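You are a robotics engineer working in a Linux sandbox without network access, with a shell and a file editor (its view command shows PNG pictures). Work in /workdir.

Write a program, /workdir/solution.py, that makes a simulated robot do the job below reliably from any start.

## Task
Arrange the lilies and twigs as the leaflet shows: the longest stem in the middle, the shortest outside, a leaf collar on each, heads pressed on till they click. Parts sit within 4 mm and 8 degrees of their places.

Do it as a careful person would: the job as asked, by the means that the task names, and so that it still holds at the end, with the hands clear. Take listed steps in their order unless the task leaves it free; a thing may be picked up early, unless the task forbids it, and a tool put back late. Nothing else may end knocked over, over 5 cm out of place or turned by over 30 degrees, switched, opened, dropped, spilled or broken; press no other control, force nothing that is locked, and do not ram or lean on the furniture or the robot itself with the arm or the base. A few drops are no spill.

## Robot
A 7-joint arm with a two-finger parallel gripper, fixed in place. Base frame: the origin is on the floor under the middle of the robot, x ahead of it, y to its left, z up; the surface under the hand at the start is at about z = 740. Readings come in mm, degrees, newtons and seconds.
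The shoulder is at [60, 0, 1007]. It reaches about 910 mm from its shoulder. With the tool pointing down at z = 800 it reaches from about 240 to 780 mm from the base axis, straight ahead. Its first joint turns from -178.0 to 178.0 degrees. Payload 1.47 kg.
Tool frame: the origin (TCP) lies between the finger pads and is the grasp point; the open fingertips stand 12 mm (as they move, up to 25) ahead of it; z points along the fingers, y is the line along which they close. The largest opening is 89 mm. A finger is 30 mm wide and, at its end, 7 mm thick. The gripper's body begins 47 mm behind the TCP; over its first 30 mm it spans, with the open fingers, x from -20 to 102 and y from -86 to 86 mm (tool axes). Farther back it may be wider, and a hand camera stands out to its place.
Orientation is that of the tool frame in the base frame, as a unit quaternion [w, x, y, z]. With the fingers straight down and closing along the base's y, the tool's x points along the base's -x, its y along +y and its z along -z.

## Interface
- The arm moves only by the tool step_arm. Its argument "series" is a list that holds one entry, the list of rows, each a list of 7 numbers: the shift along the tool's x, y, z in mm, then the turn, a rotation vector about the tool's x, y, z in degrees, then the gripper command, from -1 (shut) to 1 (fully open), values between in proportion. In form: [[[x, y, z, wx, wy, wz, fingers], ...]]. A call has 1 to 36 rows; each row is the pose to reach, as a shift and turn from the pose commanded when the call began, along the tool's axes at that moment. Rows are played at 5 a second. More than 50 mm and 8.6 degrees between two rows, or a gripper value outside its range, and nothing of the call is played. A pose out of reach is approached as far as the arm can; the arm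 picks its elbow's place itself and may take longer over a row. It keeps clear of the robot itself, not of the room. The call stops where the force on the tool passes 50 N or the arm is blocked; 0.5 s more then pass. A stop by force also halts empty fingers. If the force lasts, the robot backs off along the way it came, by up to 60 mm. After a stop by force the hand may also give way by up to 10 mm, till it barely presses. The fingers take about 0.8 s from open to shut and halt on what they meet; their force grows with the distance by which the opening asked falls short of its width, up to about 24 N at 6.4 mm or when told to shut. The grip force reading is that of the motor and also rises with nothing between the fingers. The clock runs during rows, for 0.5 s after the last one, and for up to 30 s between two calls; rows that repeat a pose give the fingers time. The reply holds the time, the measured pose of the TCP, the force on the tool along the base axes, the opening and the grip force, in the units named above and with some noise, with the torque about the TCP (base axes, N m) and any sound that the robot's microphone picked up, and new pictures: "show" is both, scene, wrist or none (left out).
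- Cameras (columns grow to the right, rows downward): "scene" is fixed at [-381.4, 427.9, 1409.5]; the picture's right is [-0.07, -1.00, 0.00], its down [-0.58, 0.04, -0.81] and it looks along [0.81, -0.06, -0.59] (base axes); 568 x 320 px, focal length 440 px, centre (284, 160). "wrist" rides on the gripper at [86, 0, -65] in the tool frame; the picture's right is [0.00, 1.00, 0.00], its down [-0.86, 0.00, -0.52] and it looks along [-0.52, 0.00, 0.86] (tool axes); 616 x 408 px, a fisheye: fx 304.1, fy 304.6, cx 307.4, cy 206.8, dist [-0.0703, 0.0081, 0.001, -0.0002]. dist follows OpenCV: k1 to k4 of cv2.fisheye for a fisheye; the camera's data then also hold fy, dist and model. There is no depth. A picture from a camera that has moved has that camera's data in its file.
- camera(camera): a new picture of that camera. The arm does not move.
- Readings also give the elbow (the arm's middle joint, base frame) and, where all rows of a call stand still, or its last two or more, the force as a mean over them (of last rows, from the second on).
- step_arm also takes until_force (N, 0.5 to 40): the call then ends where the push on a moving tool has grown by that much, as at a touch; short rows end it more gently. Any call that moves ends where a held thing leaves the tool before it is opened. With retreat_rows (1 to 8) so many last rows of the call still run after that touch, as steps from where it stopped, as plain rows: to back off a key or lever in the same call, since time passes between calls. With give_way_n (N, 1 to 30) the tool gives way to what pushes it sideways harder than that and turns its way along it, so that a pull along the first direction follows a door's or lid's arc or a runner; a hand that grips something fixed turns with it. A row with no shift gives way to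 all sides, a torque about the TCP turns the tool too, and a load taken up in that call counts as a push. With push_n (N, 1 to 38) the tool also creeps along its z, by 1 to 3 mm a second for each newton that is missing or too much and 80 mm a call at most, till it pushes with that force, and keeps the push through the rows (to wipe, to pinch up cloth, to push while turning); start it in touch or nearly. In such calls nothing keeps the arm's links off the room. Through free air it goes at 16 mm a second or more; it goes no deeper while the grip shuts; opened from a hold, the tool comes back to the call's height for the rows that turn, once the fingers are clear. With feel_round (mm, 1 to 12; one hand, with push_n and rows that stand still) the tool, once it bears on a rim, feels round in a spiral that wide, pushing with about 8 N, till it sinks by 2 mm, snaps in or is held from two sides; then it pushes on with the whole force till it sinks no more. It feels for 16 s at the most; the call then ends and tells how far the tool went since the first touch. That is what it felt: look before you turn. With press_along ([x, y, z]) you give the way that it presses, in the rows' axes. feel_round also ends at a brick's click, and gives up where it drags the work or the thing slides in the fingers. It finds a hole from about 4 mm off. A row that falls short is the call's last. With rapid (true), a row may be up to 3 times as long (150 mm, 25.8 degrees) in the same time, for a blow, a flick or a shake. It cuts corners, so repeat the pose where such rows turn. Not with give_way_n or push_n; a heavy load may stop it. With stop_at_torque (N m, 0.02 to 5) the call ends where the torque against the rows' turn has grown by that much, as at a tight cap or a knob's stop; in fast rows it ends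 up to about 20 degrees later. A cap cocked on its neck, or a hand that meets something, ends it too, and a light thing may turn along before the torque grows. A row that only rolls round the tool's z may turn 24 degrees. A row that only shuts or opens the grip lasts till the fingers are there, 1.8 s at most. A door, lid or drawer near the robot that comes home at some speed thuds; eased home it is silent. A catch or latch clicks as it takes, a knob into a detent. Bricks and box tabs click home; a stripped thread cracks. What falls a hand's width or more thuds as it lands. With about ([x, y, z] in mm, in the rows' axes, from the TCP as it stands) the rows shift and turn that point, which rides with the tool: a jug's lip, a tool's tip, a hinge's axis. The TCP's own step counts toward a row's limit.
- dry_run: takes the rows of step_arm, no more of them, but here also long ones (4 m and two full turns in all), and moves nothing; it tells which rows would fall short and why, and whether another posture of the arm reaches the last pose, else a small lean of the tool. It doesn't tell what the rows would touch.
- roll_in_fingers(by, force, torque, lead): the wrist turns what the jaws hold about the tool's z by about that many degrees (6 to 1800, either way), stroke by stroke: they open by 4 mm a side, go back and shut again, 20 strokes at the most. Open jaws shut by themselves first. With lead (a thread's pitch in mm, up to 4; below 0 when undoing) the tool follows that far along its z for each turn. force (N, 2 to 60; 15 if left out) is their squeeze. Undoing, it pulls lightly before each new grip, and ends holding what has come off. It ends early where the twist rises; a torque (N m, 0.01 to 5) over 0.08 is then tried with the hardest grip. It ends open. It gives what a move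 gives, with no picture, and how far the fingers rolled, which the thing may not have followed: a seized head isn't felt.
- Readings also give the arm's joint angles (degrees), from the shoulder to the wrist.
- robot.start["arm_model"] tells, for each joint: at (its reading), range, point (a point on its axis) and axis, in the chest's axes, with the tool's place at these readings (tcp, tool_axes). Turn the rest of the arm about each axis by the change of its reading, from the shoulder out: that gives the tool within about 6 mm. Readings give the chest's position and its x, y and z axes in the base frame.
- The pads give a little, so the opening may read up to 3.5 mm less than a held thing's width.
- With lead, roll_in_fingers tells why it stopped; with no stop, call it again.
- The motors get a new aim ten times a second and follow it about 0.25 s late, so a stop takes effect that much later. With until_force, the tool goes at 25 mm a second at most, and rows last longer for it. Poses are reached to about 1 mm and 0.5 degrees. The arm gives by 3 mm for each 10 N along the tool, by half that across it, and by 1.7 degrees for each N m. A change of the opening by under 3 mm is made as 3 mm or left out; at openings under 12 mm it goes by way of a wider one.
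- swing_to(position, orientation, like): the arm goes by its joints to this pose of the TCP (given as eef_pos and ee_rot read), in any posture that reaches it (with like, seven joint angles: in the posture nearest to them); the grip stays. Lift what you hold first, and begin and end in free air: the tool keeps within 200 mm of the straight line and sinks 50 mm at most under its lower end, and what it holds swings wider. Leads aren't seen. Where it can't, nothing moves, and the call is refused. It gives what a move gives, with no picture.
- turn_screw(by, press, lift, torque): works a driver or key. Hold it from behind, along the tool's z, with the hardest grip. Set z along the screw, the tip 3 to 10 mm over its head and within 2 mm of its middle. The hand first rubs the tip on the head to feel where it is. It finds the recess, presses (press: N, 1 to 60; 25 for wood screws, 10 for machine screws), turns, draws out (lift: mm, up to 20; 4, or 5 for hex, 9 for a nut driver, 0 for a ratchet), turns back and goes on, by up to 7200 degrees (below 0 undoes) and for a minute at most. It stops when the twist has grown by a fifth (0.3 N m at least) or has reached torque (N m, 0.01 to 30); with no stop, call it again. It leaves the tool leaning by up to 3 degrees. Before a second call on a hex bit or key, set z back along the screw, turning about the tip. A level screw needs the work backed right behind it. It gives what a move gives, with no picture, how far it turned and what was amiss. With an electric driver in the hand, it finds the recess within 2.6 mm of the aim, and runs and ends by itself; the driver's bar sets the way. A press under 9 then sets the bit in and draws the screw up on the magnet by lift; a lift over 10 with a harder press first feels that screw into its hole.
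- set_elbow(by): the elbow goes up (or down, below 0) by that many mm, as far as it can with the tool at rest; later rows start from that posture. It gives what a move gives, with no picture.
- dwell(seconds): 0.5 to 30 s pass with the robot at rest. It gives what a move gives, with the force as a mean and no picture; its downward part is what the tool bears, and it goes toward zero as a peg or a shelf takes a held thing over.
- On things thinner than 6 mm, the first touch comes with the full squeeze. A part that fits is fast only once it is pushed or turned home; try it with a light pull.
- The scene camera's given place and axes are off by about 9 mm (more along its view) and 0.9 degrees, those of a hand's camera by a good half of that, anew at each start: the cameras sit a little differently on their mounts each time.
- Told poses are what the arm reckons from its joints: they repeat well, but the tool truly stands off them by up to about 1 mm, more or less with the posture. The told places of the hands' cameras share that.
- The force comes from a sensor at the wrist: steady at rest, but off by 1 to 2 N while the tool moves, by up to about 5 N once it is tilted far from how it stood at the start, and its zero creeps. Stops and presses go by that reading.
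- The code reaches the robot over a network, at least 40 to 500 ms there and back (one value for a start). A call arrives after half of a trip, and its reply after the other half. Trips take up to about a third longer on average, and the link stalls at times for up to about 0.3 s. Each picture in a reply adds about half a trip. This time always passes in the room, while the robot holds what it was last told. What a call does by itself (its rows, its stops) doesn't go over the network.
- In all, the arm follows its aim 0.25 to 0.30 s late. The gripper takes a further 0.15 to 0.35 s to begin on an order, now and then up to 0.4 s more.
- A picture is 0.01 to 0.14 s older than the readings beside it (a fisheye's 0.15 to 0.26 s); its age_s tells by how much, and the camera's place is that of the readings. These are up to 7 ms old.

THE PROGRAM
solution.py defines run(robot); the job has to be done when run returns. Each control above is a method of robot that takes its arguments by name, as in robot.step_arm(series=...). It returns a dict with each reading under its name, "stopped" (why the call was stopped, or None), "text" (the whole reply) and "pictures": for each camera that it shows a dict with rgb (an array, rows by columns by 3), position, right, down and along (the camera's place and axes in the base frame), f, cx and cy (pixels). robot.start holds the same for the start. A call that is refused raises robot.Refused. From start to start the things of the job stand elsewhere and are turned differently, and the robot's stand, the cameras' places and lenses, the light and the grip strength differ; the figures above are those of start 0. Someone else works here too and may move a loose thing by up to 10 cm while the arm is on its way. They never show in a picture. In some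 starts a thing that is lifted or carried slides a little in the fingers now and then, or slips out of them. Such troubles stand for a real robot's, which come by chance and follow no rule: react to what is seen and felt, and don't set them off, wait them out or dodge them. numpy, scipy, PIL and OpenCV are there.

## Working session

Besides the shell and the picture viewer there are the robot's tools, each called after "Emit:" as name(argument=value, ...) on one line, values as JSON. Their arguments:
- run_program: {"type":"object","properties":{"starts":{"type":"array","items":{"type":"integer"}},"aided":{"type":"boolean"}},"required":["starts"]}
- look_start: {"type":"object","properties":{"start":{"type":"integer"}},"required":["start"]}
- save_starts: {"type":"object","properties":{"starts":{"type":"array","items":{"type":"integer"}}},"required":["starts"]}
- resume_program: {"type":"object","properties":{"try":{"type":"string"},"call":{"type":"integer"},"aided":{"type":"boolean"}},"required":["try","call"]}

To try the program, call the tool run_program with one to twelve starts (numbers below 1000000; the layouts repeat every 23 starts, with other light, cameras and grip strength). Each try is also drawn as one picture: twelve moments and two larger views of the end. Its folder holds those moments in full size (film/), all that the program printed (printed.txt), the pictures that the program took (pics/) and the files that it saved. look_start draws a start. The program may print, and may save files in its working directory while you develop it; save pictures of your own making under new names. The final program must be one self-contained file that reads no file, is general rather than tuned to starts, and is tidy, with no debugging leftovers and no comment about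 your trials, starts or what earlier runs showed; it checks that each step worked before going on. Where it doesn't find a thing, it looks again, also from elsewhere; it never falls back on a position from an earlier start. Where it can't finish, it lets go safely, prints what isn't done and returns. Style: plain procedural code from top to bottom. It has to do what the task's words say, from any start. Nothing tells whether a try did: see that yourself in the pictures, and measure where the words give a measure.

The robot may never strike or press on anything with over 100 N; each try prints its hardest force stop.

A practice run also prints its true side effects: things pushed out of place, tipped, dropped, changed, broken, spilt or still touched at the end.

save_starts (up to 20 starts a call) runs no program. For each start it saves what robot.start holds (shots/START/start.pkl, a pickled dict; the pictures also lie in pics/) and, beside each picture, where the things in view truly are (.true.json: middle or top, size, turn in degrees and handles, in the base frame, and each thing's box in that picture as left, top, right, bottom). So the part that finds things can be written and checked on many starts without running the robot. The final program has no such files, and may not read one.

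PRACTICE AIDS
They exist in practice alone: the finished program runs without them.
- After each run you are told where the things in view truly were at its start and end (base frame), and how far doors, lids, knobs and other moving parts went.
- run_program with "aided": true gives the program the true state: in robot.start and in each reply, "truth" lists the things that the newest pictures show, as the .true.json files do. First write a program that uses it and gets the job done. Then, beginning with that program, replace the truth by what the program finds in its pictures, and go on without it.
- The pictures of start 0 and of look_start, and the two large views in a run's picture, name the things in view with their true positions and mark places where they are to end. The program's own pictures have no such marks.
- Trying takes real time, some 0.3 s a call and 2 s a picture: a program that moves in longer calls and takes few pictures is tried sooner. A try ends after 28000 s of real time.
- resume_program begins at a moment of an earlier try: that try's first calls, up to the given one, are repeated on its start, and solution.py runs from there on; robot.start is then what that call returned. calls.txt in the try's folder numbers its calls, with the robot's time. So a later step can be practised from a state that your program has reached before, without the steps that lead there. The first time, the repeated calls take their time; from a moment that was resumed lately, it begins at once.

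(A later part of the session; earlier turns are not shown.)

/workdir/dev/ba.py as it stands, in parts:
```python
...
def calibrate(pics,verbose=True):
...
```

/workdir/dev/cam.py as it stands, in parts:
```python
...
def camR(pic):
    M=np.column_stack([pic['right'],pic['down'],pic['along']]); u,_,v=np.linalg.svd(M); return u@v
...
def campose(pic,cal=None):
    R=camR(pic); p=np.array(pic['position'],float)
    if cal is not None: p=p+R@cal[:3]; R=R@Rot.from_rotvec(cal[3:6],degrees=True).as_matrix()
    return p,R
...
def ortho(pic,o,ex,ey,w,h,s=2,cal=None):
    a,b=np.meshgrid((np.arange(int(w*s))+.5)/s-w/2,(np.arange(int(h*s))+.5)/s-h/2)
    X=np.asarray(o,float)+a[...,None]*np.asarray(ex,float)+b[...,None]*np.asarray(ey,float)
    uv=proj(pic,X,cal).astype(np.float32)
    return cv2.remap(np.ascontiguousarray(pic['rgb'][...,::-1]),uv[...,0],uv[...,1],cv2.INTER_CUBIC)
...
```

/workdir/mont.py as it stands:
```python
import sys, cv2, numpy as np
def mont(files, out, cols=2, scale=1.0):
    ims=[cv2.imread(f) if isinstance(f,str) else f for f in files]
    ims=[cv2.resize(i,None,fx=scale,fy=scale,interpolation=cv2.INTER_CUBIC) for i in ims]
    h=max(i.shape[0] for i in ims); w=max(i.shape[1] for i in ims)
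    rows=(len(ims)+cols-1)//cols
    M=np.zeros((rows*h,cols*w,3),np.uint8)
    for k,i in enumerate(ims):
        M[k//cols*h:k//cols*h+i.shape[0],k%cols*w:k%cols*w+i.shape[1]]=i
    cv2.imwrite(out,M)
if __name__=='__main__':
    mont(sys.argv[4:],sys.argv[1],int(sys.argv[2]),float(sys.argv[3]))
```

```bash
cd /workdir; grep -v "^\[{" runs/005_start5/printed.txt | cut -c1-200 | head -24; python3 dev/ba.py runs/005_start5/shots.pkl; python3 - <<'E'
import cv2,pickle
from mont import mont
S=pickle.load(open('runs/005_start5/shots.pkl','rb'))
ims=[]
for k,s in enumerate(S):
    im=s['pictures']['wrist']['rgb'][...,::-1].copy(); cv2.putText(im,str(k),(3,38),0,1.4,(0,0,255),3); ims.append(im)
mont(ims,'v/a.png',6,.5)
E
```

```text
goto [ 329.24 -193.2   986.55] want [-30.55 -28.06  -4.38 140.06  -2.22  67.94  86.42] got [-29.5 -28.1  -5.3 140.   -2.7  68.   86.9] t 5.3 None
goto [ 398.76 -193.2   986.55] want [-26.39 -16.    -2.99 130.19  -0.9   65.79  31.1 ] got [-25.3 -16.1  -3.9 130.3  -1.3  65.6  31.3] t 9.2 None
goto [ 433.51 -133.    986.55] want [-17.72 -14.7   -1.7  129.01  -0.47  65.69 -19.18] got [-14.3 -14.5  -4.8 128.8  -1.5  65.9 -18.3] t 12.8 None
goto [398.76 -72.8  986.55] want [-10.54 -24.8   -1.37 137.66  -0.62  67.14 -71.55] got [ -9.2 -24.8  -2.6 137.6  -1.2  67.2 -71.1] t 16.4 None
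goto [329.24 -72.8  986.55] want [ -13.4   -39.69   -1.39  147.77   -0.93   71.92 -134.18] got [ -14.1  -39.7   -0.8  147.8   -0.6   71.8 -134.7] t 20.2 None
goto [ 354.89 -107.98  918.45] want [-17.61 -38.46   9.67 163.47 -22.7   44.22  75.6 ] got [-18.6 -38.7  10.5 163.5 -21.5  44.1  74.3] t 26.9 None
goto [ 338.98 -142.11  918.45] want [-22.73 -40.92 -16.38 164.98  15.18  41.62 -66.8 ] got [-22.8 -41.  -16.3 165.2  15.4  41.4 -67.2] t 32.4 None
goto [ 373.11 -158.02  918.45] want [ -24.66   -3.12  -10.88  127.92   13.68   76.51 -151.14] got [ -23.7   -3.   -11.8  127.8   13.5   76.5 -151.1] t 36.6 None
goto [289.4  -22.39 855.  ] want [ -5.74 -42.67   0.24 171.84   0.21  50.82 -26.7 ] got [ -5.6 -42.7  -0.2 171.8   0.   51.  -26.7] t 41.7 None
goto [312.7  -83.07 855.  ] want [-17.53 -31.97  -0.72 165.86  -0.52  46.11 -38.77] got [-18.  -31.8  -0.3 165.8  -0.2  46.1 -39.1] t 44.6 None
goto [ 335.99 -143.75  855.  ] want [-26.89 -20.82  -0.63 157.84  -0.32  42.97 -48.24] got [-27.3 -20.8  -0.2 157.9  -0.2  42.9 -48.4] t 47.4 None
goto [ 359.29 -204.43  855.  ] want [-33.51 -10.21  -0.82 148.25  -0.21  41.96 -55.15] got [-29.6 -10.1  -4.8 148.   -1.1  42.3 -54.5] t 50.3 None
goto [ 382.58 -265.12  855.  ] want [-35.49  -0.16  -3.91 137.3   -0.01  42.86 -60.39] got [-31.3   0.   -8.1 137.2   0.   43.  -60.5] t 53.1 None
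goto [374.84 -21.72 840.  ] want [  1.5    1.     0.02 137.3   -8.89  65.69 -14.09] got [ -9.9   0.9  11.4 137.4  -9.2  65.6 -13.7] t 56.6 None
goto [ 410.68 -115.08  840.  ] want [-11.58   8.22   0.8  128.51 -14.26  65.58 -23.28] got [-15.8   8.1   5.  128.6 -14.8  65.7 -22.7] t 59.6 None
goto [ 446.52 -208.44  840.  ] want [-20.89  17.97   0.45 115.31 -17.83  67.03 -31.48] got [-20.6  18.1   0.3 115.2 -17.7  67.3 -31.5] t 63.3 None
goto [ 424.92 -291.71  950.  ] want [-45.1   23.07   0.16  89.02  11.76  95.58  22.31] got [-44.4  22.9  -0.8  89.3  12.2  95.4  22. ] t 69.2 None
goto [303.08  25.71 950.  ] want [  6.1  -50.81  23.6  161.79 -12.93  67.34 -84.42] got [  5.2 -51.2  24.3 161.9 -12.2  67.1 -85.2] t 76.0 None
goto [ 355.     98.71 1050.  ] want [  9.11 -36.82 -12.12 141.3   28.56  77.04  82.31] got [  9.5 -36.8 -12.3 141.2  28.2  77.   82.6] t 84.7 None
goto [415.    80.4  914.78] want [  6.48 -14.21 -11.8  144.95  38.26  58.78  61.91] got [  6.5 -14.2 -12.  144.9  38.4  58.9  61.8] t 88.4 None
goto [515.    41.25 958.81] want [  0.03   2.11 -10.62 120.08  37.34  69.84  62.36] got [  4.3   2.2 -15.1 120.   37.5  70.1  62.3] t 91.5 None
goto [550.14  47.45 958.81] want [  4.27  17.09 -14.69  99.89  34.04  84.72  49.78] got [  3.2  17.  -13.4  99.9  33.7  84.6  49.7] t 94.7 None
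goto [ 534.93  154.91 1067.2 ] want [16.52  4.04  1.63 95.7  -0.11 80.26 38.16] got [19.5  4.1 -1.5 95.6 -0.2 80.3 38.1] t 99.4 None
goto [ 595.78 -139.41  900.  ] want [-16.17  19.5    1.81 103.04  -0.71  57.47  52.92] got [-15.1  19.8   0.4 102.7  -0.1  57.8  52.2] t 103.0 None
207 10094 cal [ 3.82 -6.09 -1.27 -0.59  0.44  0.15] mad 0.21786634146631545 sd [0.02 0.03 0.03 0.01 0.   0.  ]
46 1971 cal [ 3.84 -6.29 -1.58 -0.7   0.43  0.16] mad 0.1728434610311928 sd [0.05 0.06 0.06 0.01 0.01 0.01]
53 2121 cal [ 3.79 -6.22 -0.78 -0.56  0.45  0.12] mad 0.22201621115896578 sd [0.05 0.06 0.07 0.01 0.01 0.01]
```

View /workdir/v/a.png

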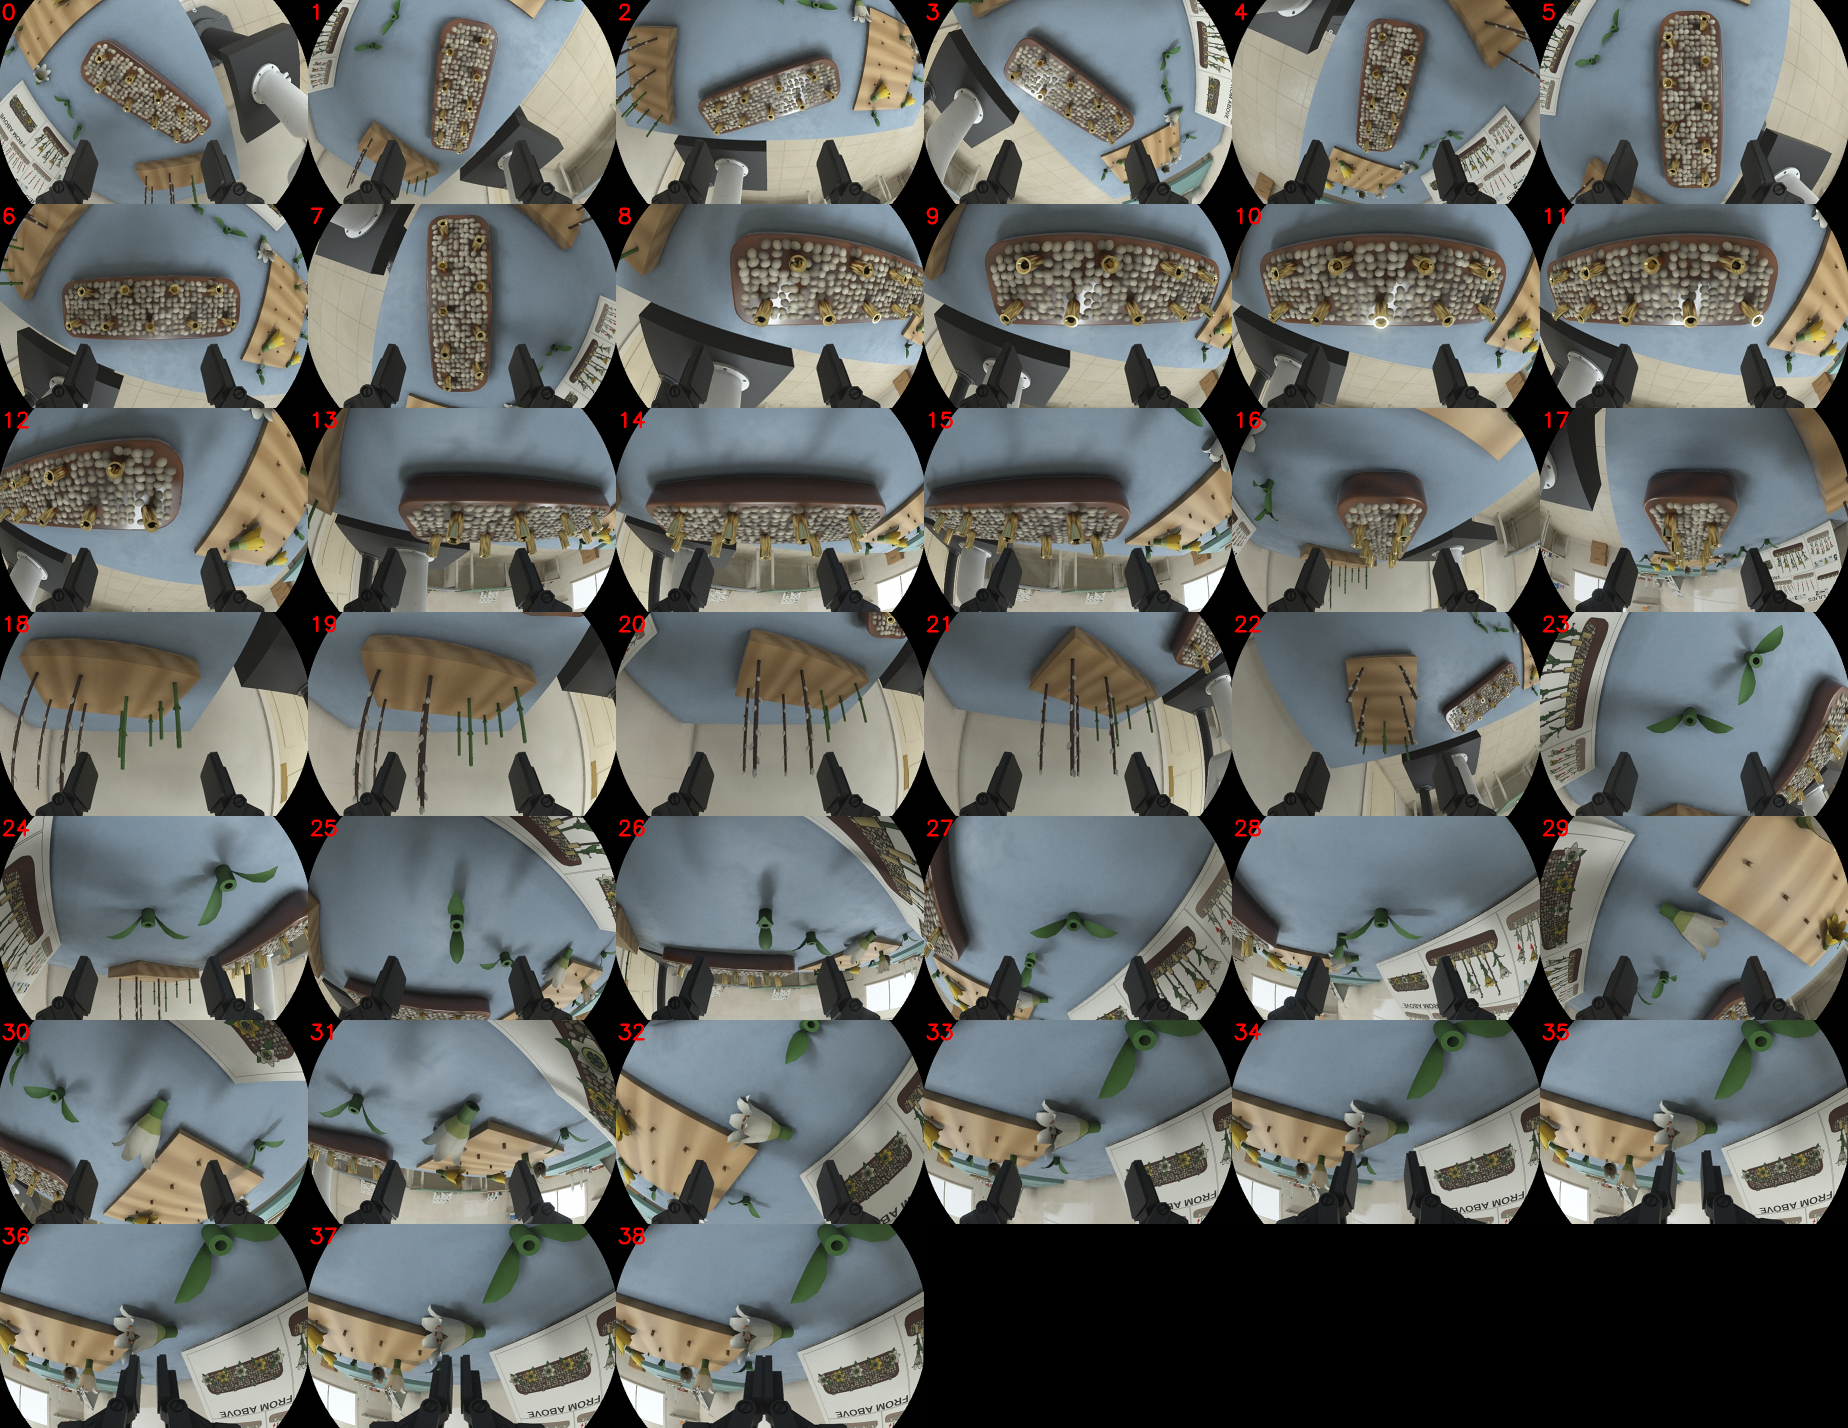

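```bash
cd /workdir; cat >> dev/cam.py <<'E'
def load(run):
    import glob
    d=glob.glob(f'/workdir/runs/{run:03d}_*')[0]
    S=pickle.load(open(d+'/shots.pkl','rb'))
    try: cal=np.load(d+'/cal.npy')
    except Exception: cal=None
    return S,[s['pictures'].get('wrist') for s in S],cal
def grid(im,w,h,s,step=10,x0=0,y0=0,flipy=True):
    im=im.copy(); ov=im.copy()
    for a in np.arange(np.ceil((x0-w/2)/step)*step,x0+w/2,step):
        u=int(round((a-x0+w/2)*s-.5)); cv2.line(ov,(u,0),(u,im.shape[0]),(0,0,255),1); cv2.putText(im,'%d'%a,(u+1,10),0,.35,(0,255,255),1)
    for b in np.arange(np.ceil((y0-h/2)/step)*step,y0+h/2,step):
        v=int(round(((y0-b) +h/2)*s-.5)); cv2.line(ov,(0,v),(im.shape[1],v),(0,0,255),1); cv2.putText(im,'%d'%b,(0,v-1),0,.35,(0,255,255),1)
    return cv2.addWeighted(im,.75,ov,.25,0)
def side(pic,cal,o,ex,w,h,s,step=10,up=(0,0,1),y0=None,x0=0,gain=1):
    im=ortho(pic,o,ex,-np.asarray(up,float),w,h,s,cal)
    im=np.clip(im*float(gain),0,255).astype(np.uint8)
    return grid(im,w,h,s,step,x0,o[2] if y0 is None else y0)
def hv(a): a=np.radians(a); return np.array([np.cos(a),np.sin(a),0])
E
cat > /tmp/t.py <<'E'
import sys; sys.path[:0]=['/workdir/dev','/workdir']
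from cam import *; from mont import mont
S,P,cal=load(5)
c=np.array([364,-133,0.]); ex=hv(-69); ey=hv(21); Z=np.array([0,0,1.])
ims=[side(P[10],cal,c+806*Z,ex,340,90,5,10,up=ey,y0=0),
 side(P[14],cal,c+ey*30+790*Z,ex,340,60,5,10),
 side(P[14],cal,c-ey*22+790*Z,ex,340,60,5,10)]
ims.append(np.hstack([side(P[16],cal,c+ex*105+790*Z,ey,170,60,5,10),side(P[17],cal,c-ex*132+790*Z,ey,170,60,5,10)]))
cv2.imwrite('/workdir/v/a.png',np.vstack(ims))
E
python3 /tmp/t.py
```

```text
(no output)
```

View /workdir/v/a.png

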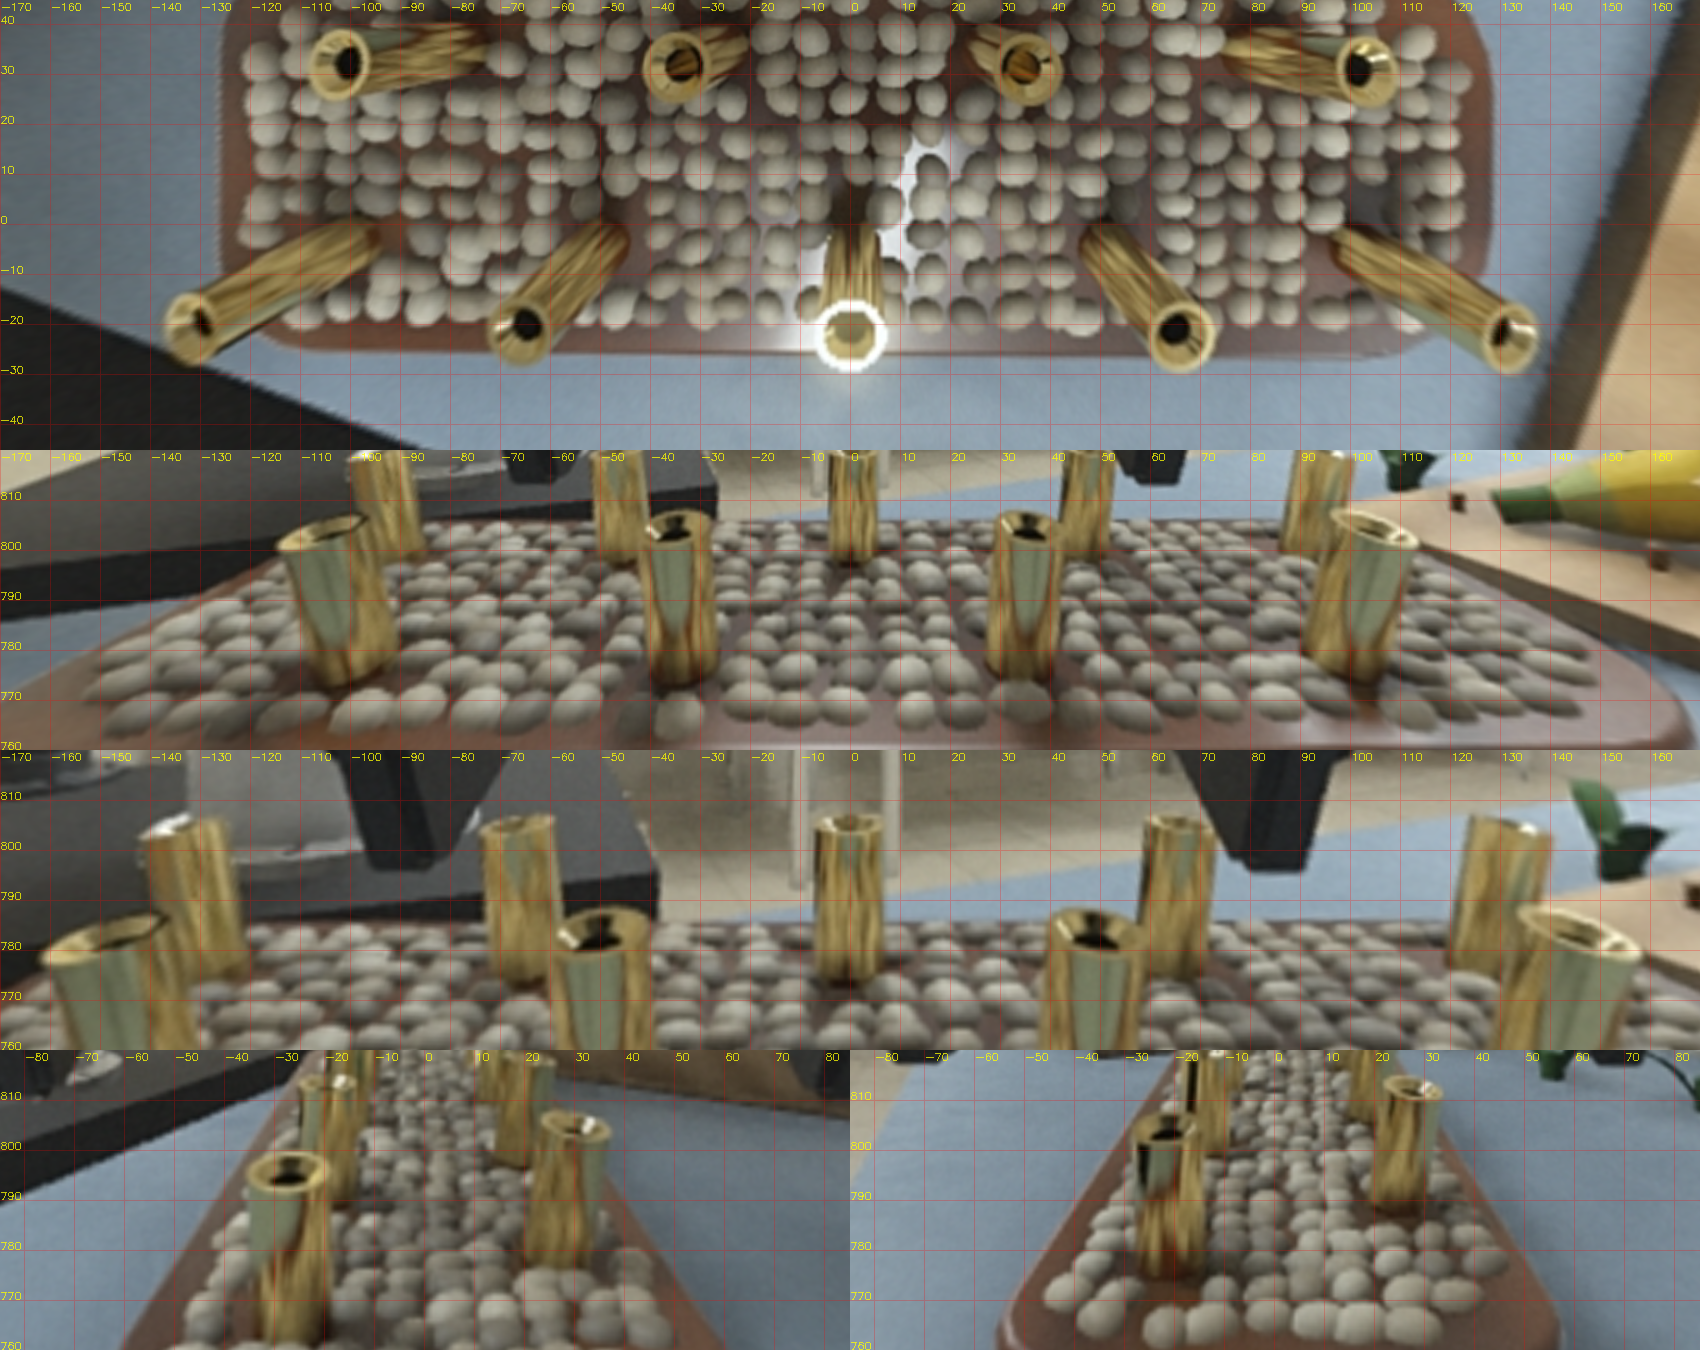

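```bash
cd /workdir; cat > /tmp/t.py <<'E'
import sys; sys.path[:0]=['/workdir/dev','/workdir']
from cam import *; from mont import mont
S,P,cal=load(5)
Z=np.array([0,0,1.])
def facing(k,xy,z,w,h,s):
    o=np.array([*xy,z],float); d=o-P[k]['position']; ex=np.array([d[1],-d[0],0]); ex/=np.linalg.norm(ex)
    return side(P[k],cal,o,ex,w,h,s,10,gain=1.5)
a=np.hstack([facing(18,(395,204),870,40,200,4.5),facing(18,(319,165),870,40,200,4.5),facing(18,(337,223),870,40,200,4.5),facing(19,(453,137),870,40,200,4.5),facing(20,(529,113),870,40,200,4.5)])
b=np.vstack([side(P[24],cal,np.array([599,-147,760.]),hv(23),100,50,8,5,gain=1.5)[:,:800],side(P[28],cal,np.array([599,-147,760.]),hv(23),100,62.5,8,5,gain=1.5)])
cv2.imwrite('/workdir/v/a.png',np.hstack([a,b]))
# head: plane through axis, facing camera
t=[x for x in S[29]['truth'] if 'head' in x['name']][0]; print(t)
ims=[]
for k in (29,30,31,32,33):
    c=np.array([590.3,-335,755.5]); ax=hv(-58+90)*np.sin(np.radians(73))+Z*np.cos(np.radians(73))
    ax=hv(-58-90)*np.sin(np.radians(73))+Z*np.cos(np.radians(73))
    ex=np.cross(ax,c-P[k]['position']); ex/=np.linalg.norm(ex)
    if k in (29,32,33): ims.append(side(P[k],cal,c,ex,70,90,8,5,up=ax,y0=0,gain=1.4))
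cv2.imwrite('/workdir/v/b.png',np.hstack(ims))
E
python3 /tmp/t.py
```

```text
{'name': 'white lily head', 'centre': [590.0, -335.0, 756.0], 'size': [56.0, 50.0, 63.0], 'yaw': -58.0, 'tilt': 73, 'foot_top_z': [712.0, 800.0]}
```

View /workdir/v/a.png

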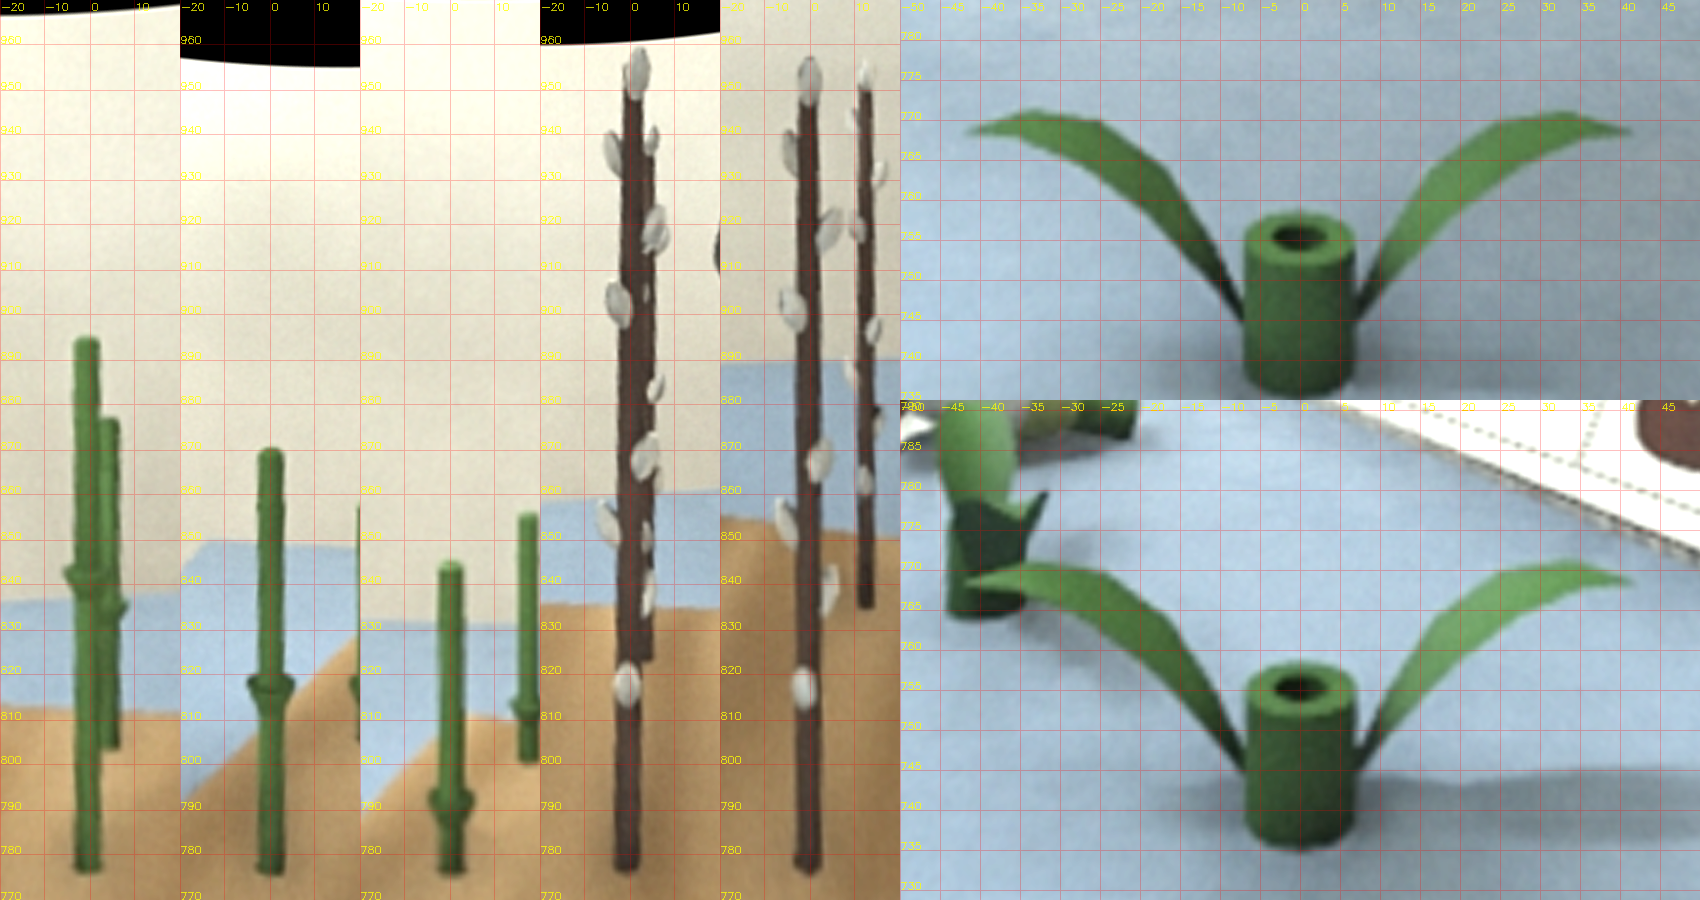

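View /workdir/v/b.png

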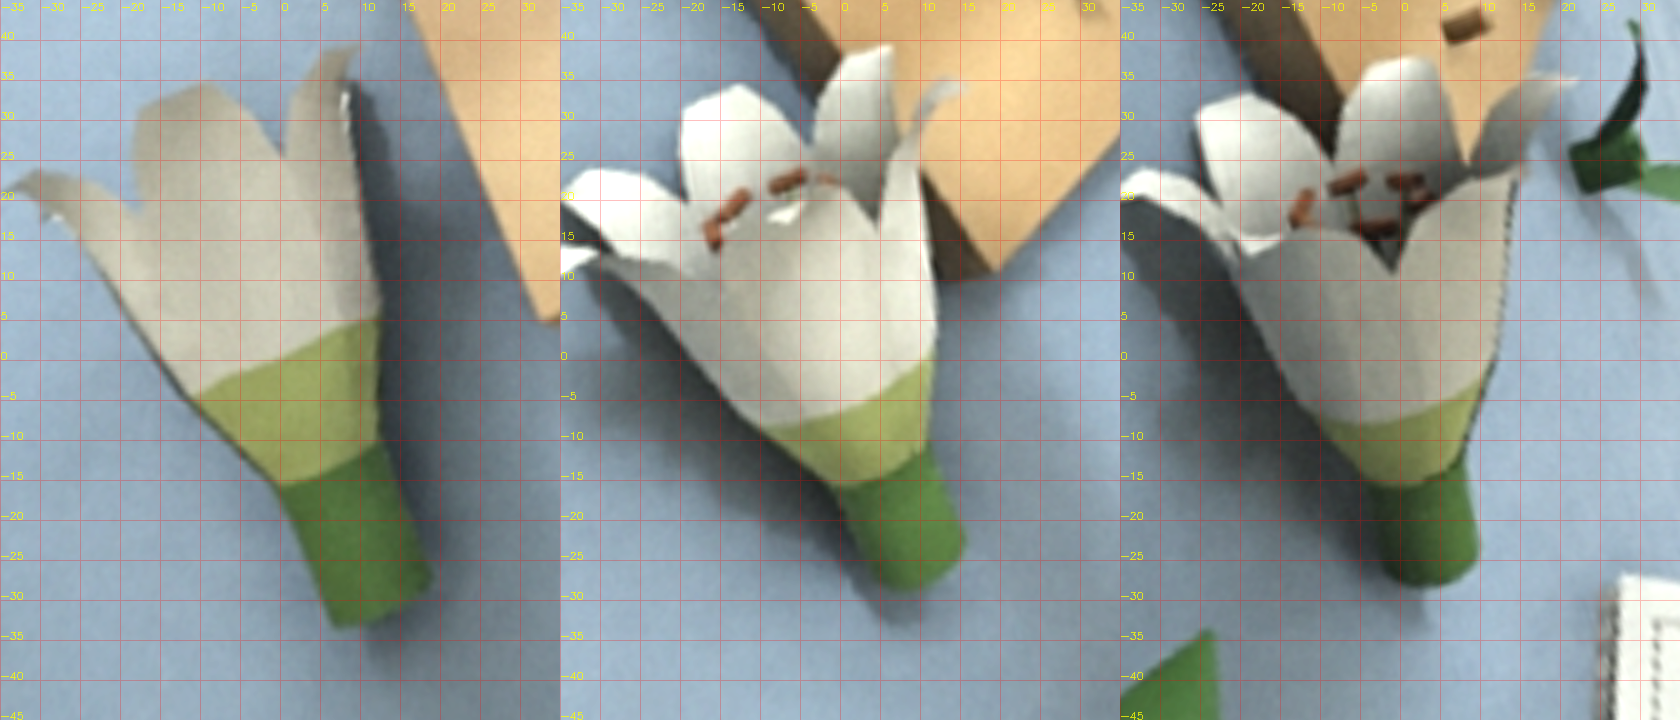

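```bash
cd /workdir; cat >> dev/cam.py <<'E'
TC=np.column_stack([[0,1,0],[-0.8552,0,-0.5184],[-0.5184,0,0.8552]])
def toolpose(pic):
    R=camR(pic)@TC.T; return np.array(pic['position'])-R@np.array([86.45,0.25,-63.85]),R
E
cat > /tmp/t.py <<'E'
import sys; sys.path[:0]=['/workdir/dev','/workdir']
from cam import *; from mont import mont
S,P,cal=load(5)
d=[]
for s,pic in zip(S,P):
    w,x,y,z=s['ee_rot']; Rt=Rot.from_quat([x,y,z,w]).as_matrix()
    d.append([*((pic['position']-s['eef_pos'])@Rt),*Rot.from_matrix(Rt.T@toolpose(pic)[1]).as_rotvec(degrees=True)])
print(np.mean(d,0),np.std(d,0))
ims=[]
for k in (26,34):
    p,R=toolpose(P[k]); g=S[k]['finger_gap']/2
    for sg in (1,-1):
        ims.append(side(P[k],cal,p+R@[0,sg*g,-5],R[:,0],60,80,7,5,up=R[:,2],y0=-5,gain=3))
a=np.hstack(ims)
ims=[]
for k in (26,36,38):
    p,R=toolpose(P[k])
    ims.append(side(P[k],cal,p+R@[12,0,-15],R[:,1],(170 if k==26 else 125),90,4,10,up=R[:,2],y0=-15,gain=3))
cv2.imwrite('/workdir/v/a.png',np.vstack([a,np.hstack(ims)]))
E
python3 /tmp/t.py; python3 - <<'E'
import cv2,numpy as np
ims=[]
for s,(x,y,w,h) in ((0,(310,0,120,100)),(21,(90,0,120,130)),(9,(230,0,100,70)),(19,(250,30,120,120)),(14,(370,0,110,100))):
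    im=cv2.imread(f'/workdir/shots/{s}/pics/000_scene.png')[y:y+h,x:x+w]; im=cv2.resize(im,None,fx=3,fy=3,interpolation=cv2.INTER_CUBIC); ims.append(np.pad(im,((0,390-im.shape[0]),(0,0),(0,0))))
cv2.imwrite('/workdir/v/b.png',np.hstack(ims))
E
```

```text
[ 86.42  -0.03 -63.94   0.     0.07   0.01] [0.36 0.26 0.15 0.05 0.06 0.04]
```

View /workdir/v/a.png

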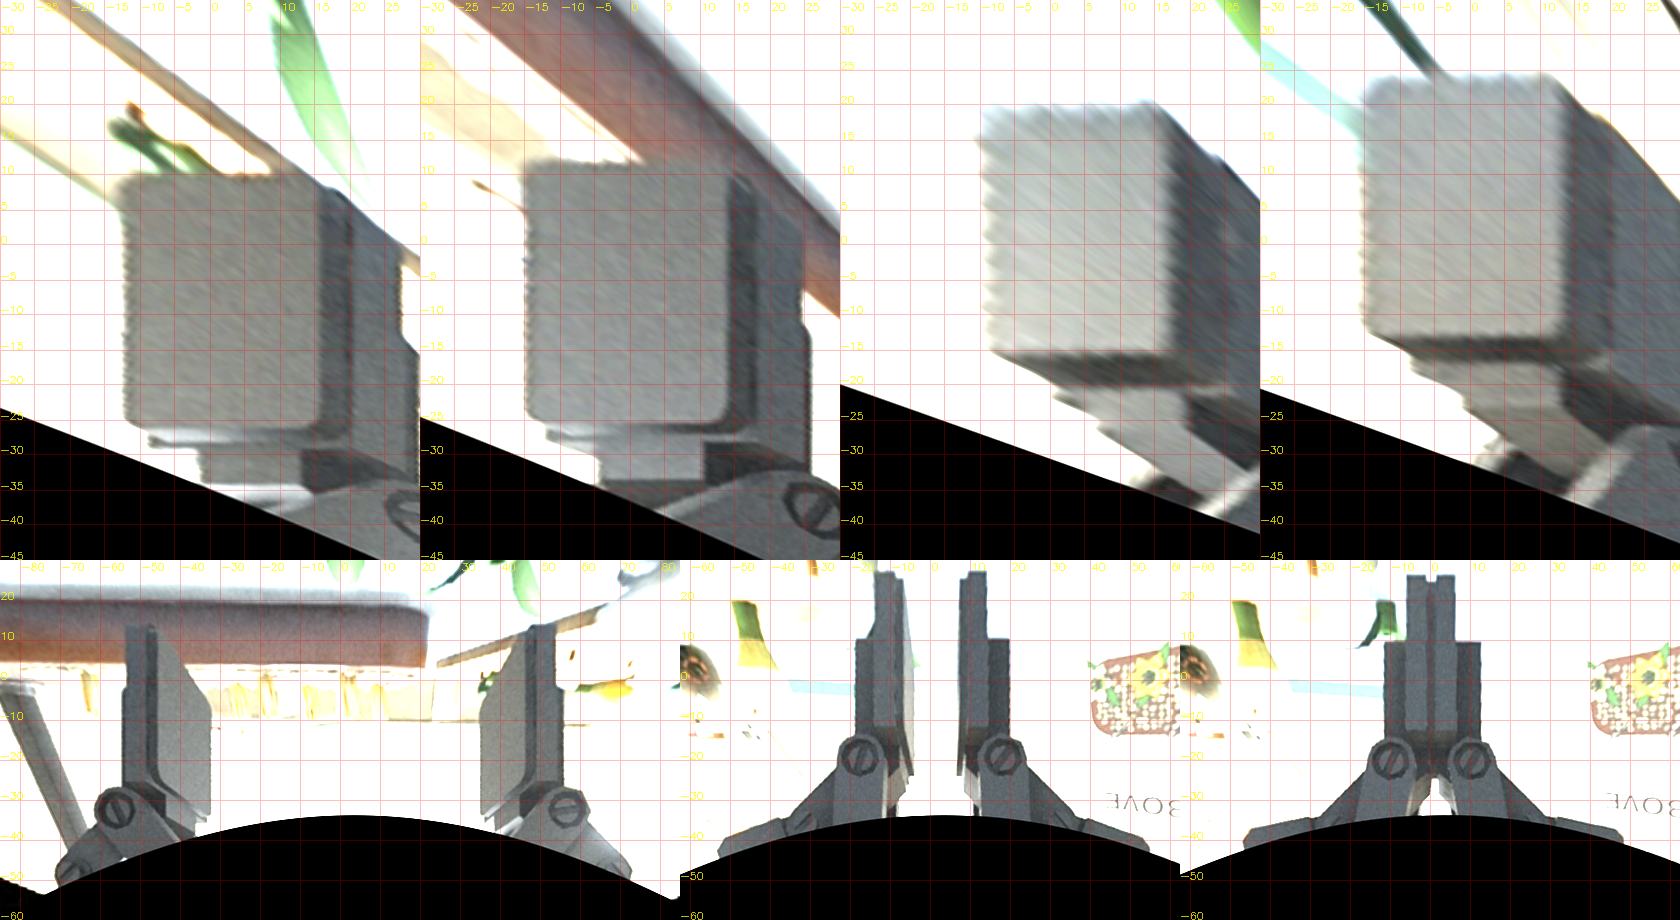

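View /workdir/v/b.png

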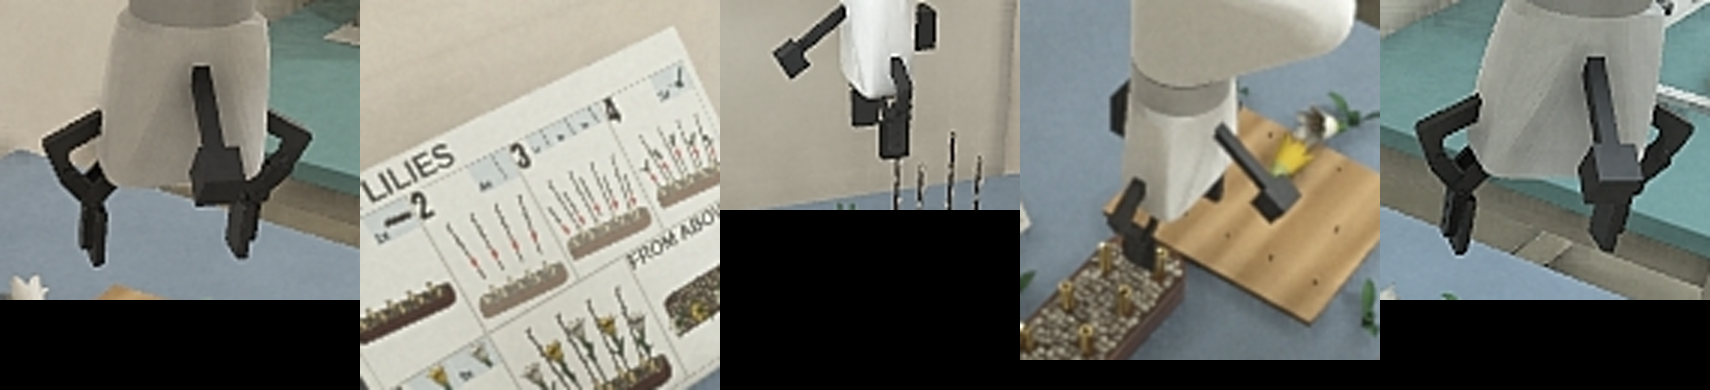

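```bash
cd /workdir; cat >> dev/cam.py <<'E'
def tri(pa,ra,pb,rb):
    n=np.cross(ra,rb); t=pb-pa; nn=(n*n).sum(-1)
    sa=(np.cross(t,rb)*n).sum(-1)/nn; sb=(np.cross(t,ra)*n).sum(-1)/nn
    A=pa+ra*sa[...,None]; B=pb+rb*sb[...,None]
    return (A+B)/2,np.linalg.norm(A-B,axis=-1),np.sqrt(nn)
E
cat > /tmp/t.py <<'E'
import sys; sys.path[:0]=['/workdir/dev','/workdir']
from cam import *; from mont import mont; from ba import *
S,P,cal=load(5)
ids=[23,24,25,27,28,29,30,32,33]
pics=[P[k] for k in ids]
_,M=calibrate(pics)
X=[]
for i,j,a,b in M:
    pa,Ra=campose(pics[i],cal); pb,Rb=campose(pics[j],cal)
    x,d,s=tri(pa,a@Ra.T,pb,b@Rb.T); X.append(x[(d<1)&(s>.15)])
X=np.vstack(X); X=X[(X[:,0]>680)&(X[:,0]<900)&(X[:,2]>760)&(X[:,1]>-400)]
k=np.ones(len(X),bool)
for th in (20,10,5,2,1,1):
    c=X[k].mean(0); n=np.linalg.svd(X[k]-c)[2][2]; k=np.abs((X-c)@n)<th
print(len(X),k.sum(),c,n)
n*=np.sign(n[2]); ex=np.cross([0,0,1],n); ex/=np.linalg.norm(ex); up=np.cross(n,ex)
o=c+up*(740-c[2])/up[2]; o=o+ex*((np.array([796,-187,0])-o)@ex); print('foot',o,ex,up)
ims=[ortho(P[k],o+ex*135+up*65,ex,-up,140,62,12,cal) for k in (32,33)]
ims=[np.clip(i*1.5,0,255).astype(np.uint8) for i in ims]
cv2.imwrite('/workdir/v/a.png',np.vstack(ims))
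E
python3 /tmp/t.py
```

```text
21 616 cal [ 3.56 -6.26 -1.36 -0.6   0.38  0.24] mad 0.15439189940111447 sd [0.14 0.09 0.09 0.02 0.03 0.02]
499 432 [ 724.83 -232.56  796.55] [ 0.85 -0.09 -0.52]
foot [ 696.48 -176.54  740.  ] [-0.1  -0.99  0.  ] [ 0.51 -0.05  0.86]
```

View /workdir/v/a.png

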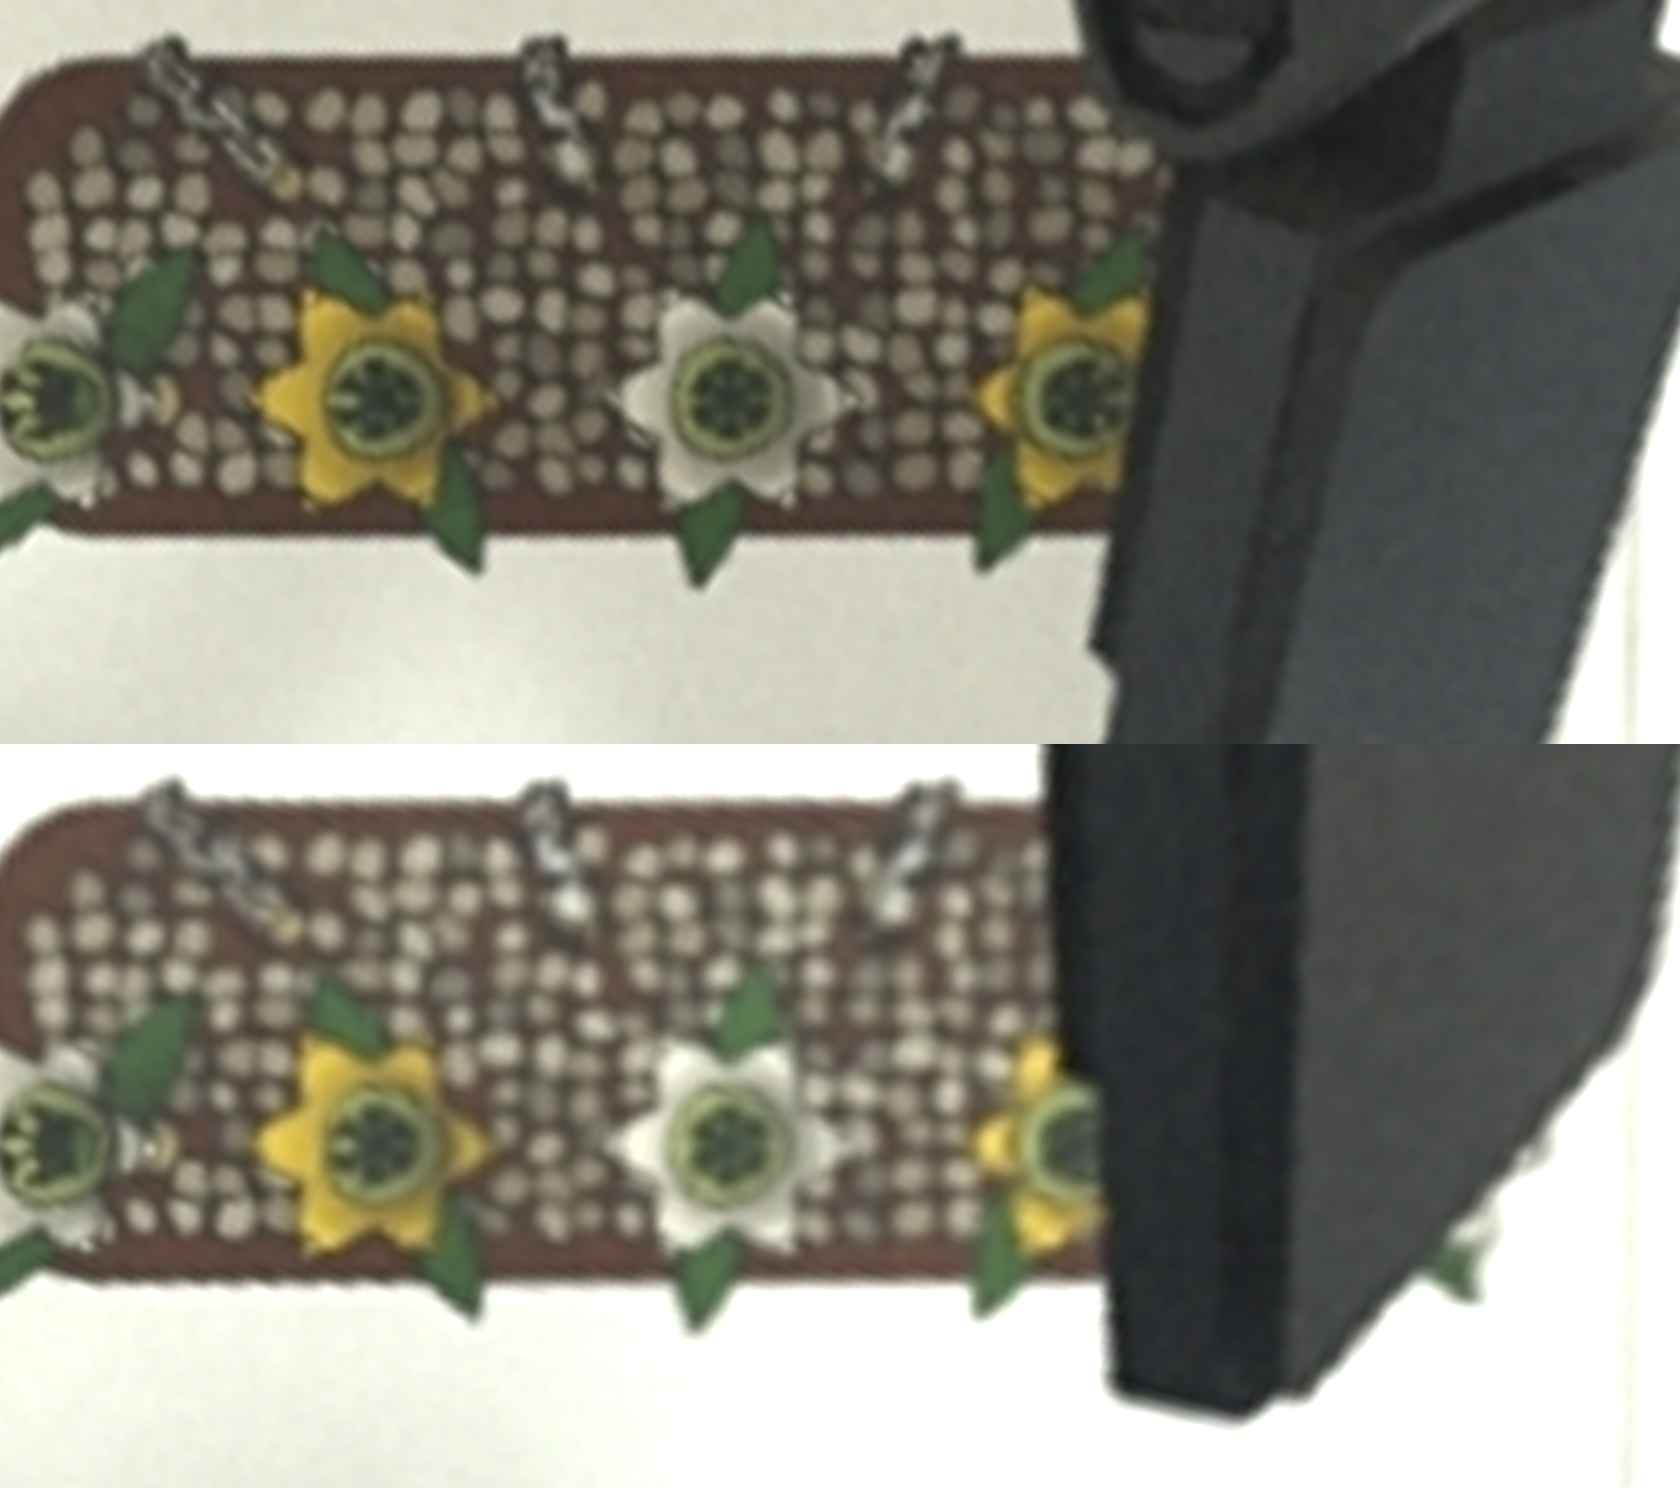

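```bash
cd /workdir; cat > /tmp/t.py <<'E'
import sys; sys.path[:0]=['/workdir/dev','/workdir']
from cam import *; from mont import mont
S,P,cal=load(5)
ims=[side(P[k],cal,np.array([590,-335,z]),[1,0,0],90,90,5,10,up=[0,1,0],y0=-335,x0=590,gain=1.3) for k,z in ((29,747.),(29,756.),(32,747.))]
cv2.imwrite('/workdir/v/a.png',np.hstack(ims))
E
python3 /tmp/t.py
```

```text
(no output)
```

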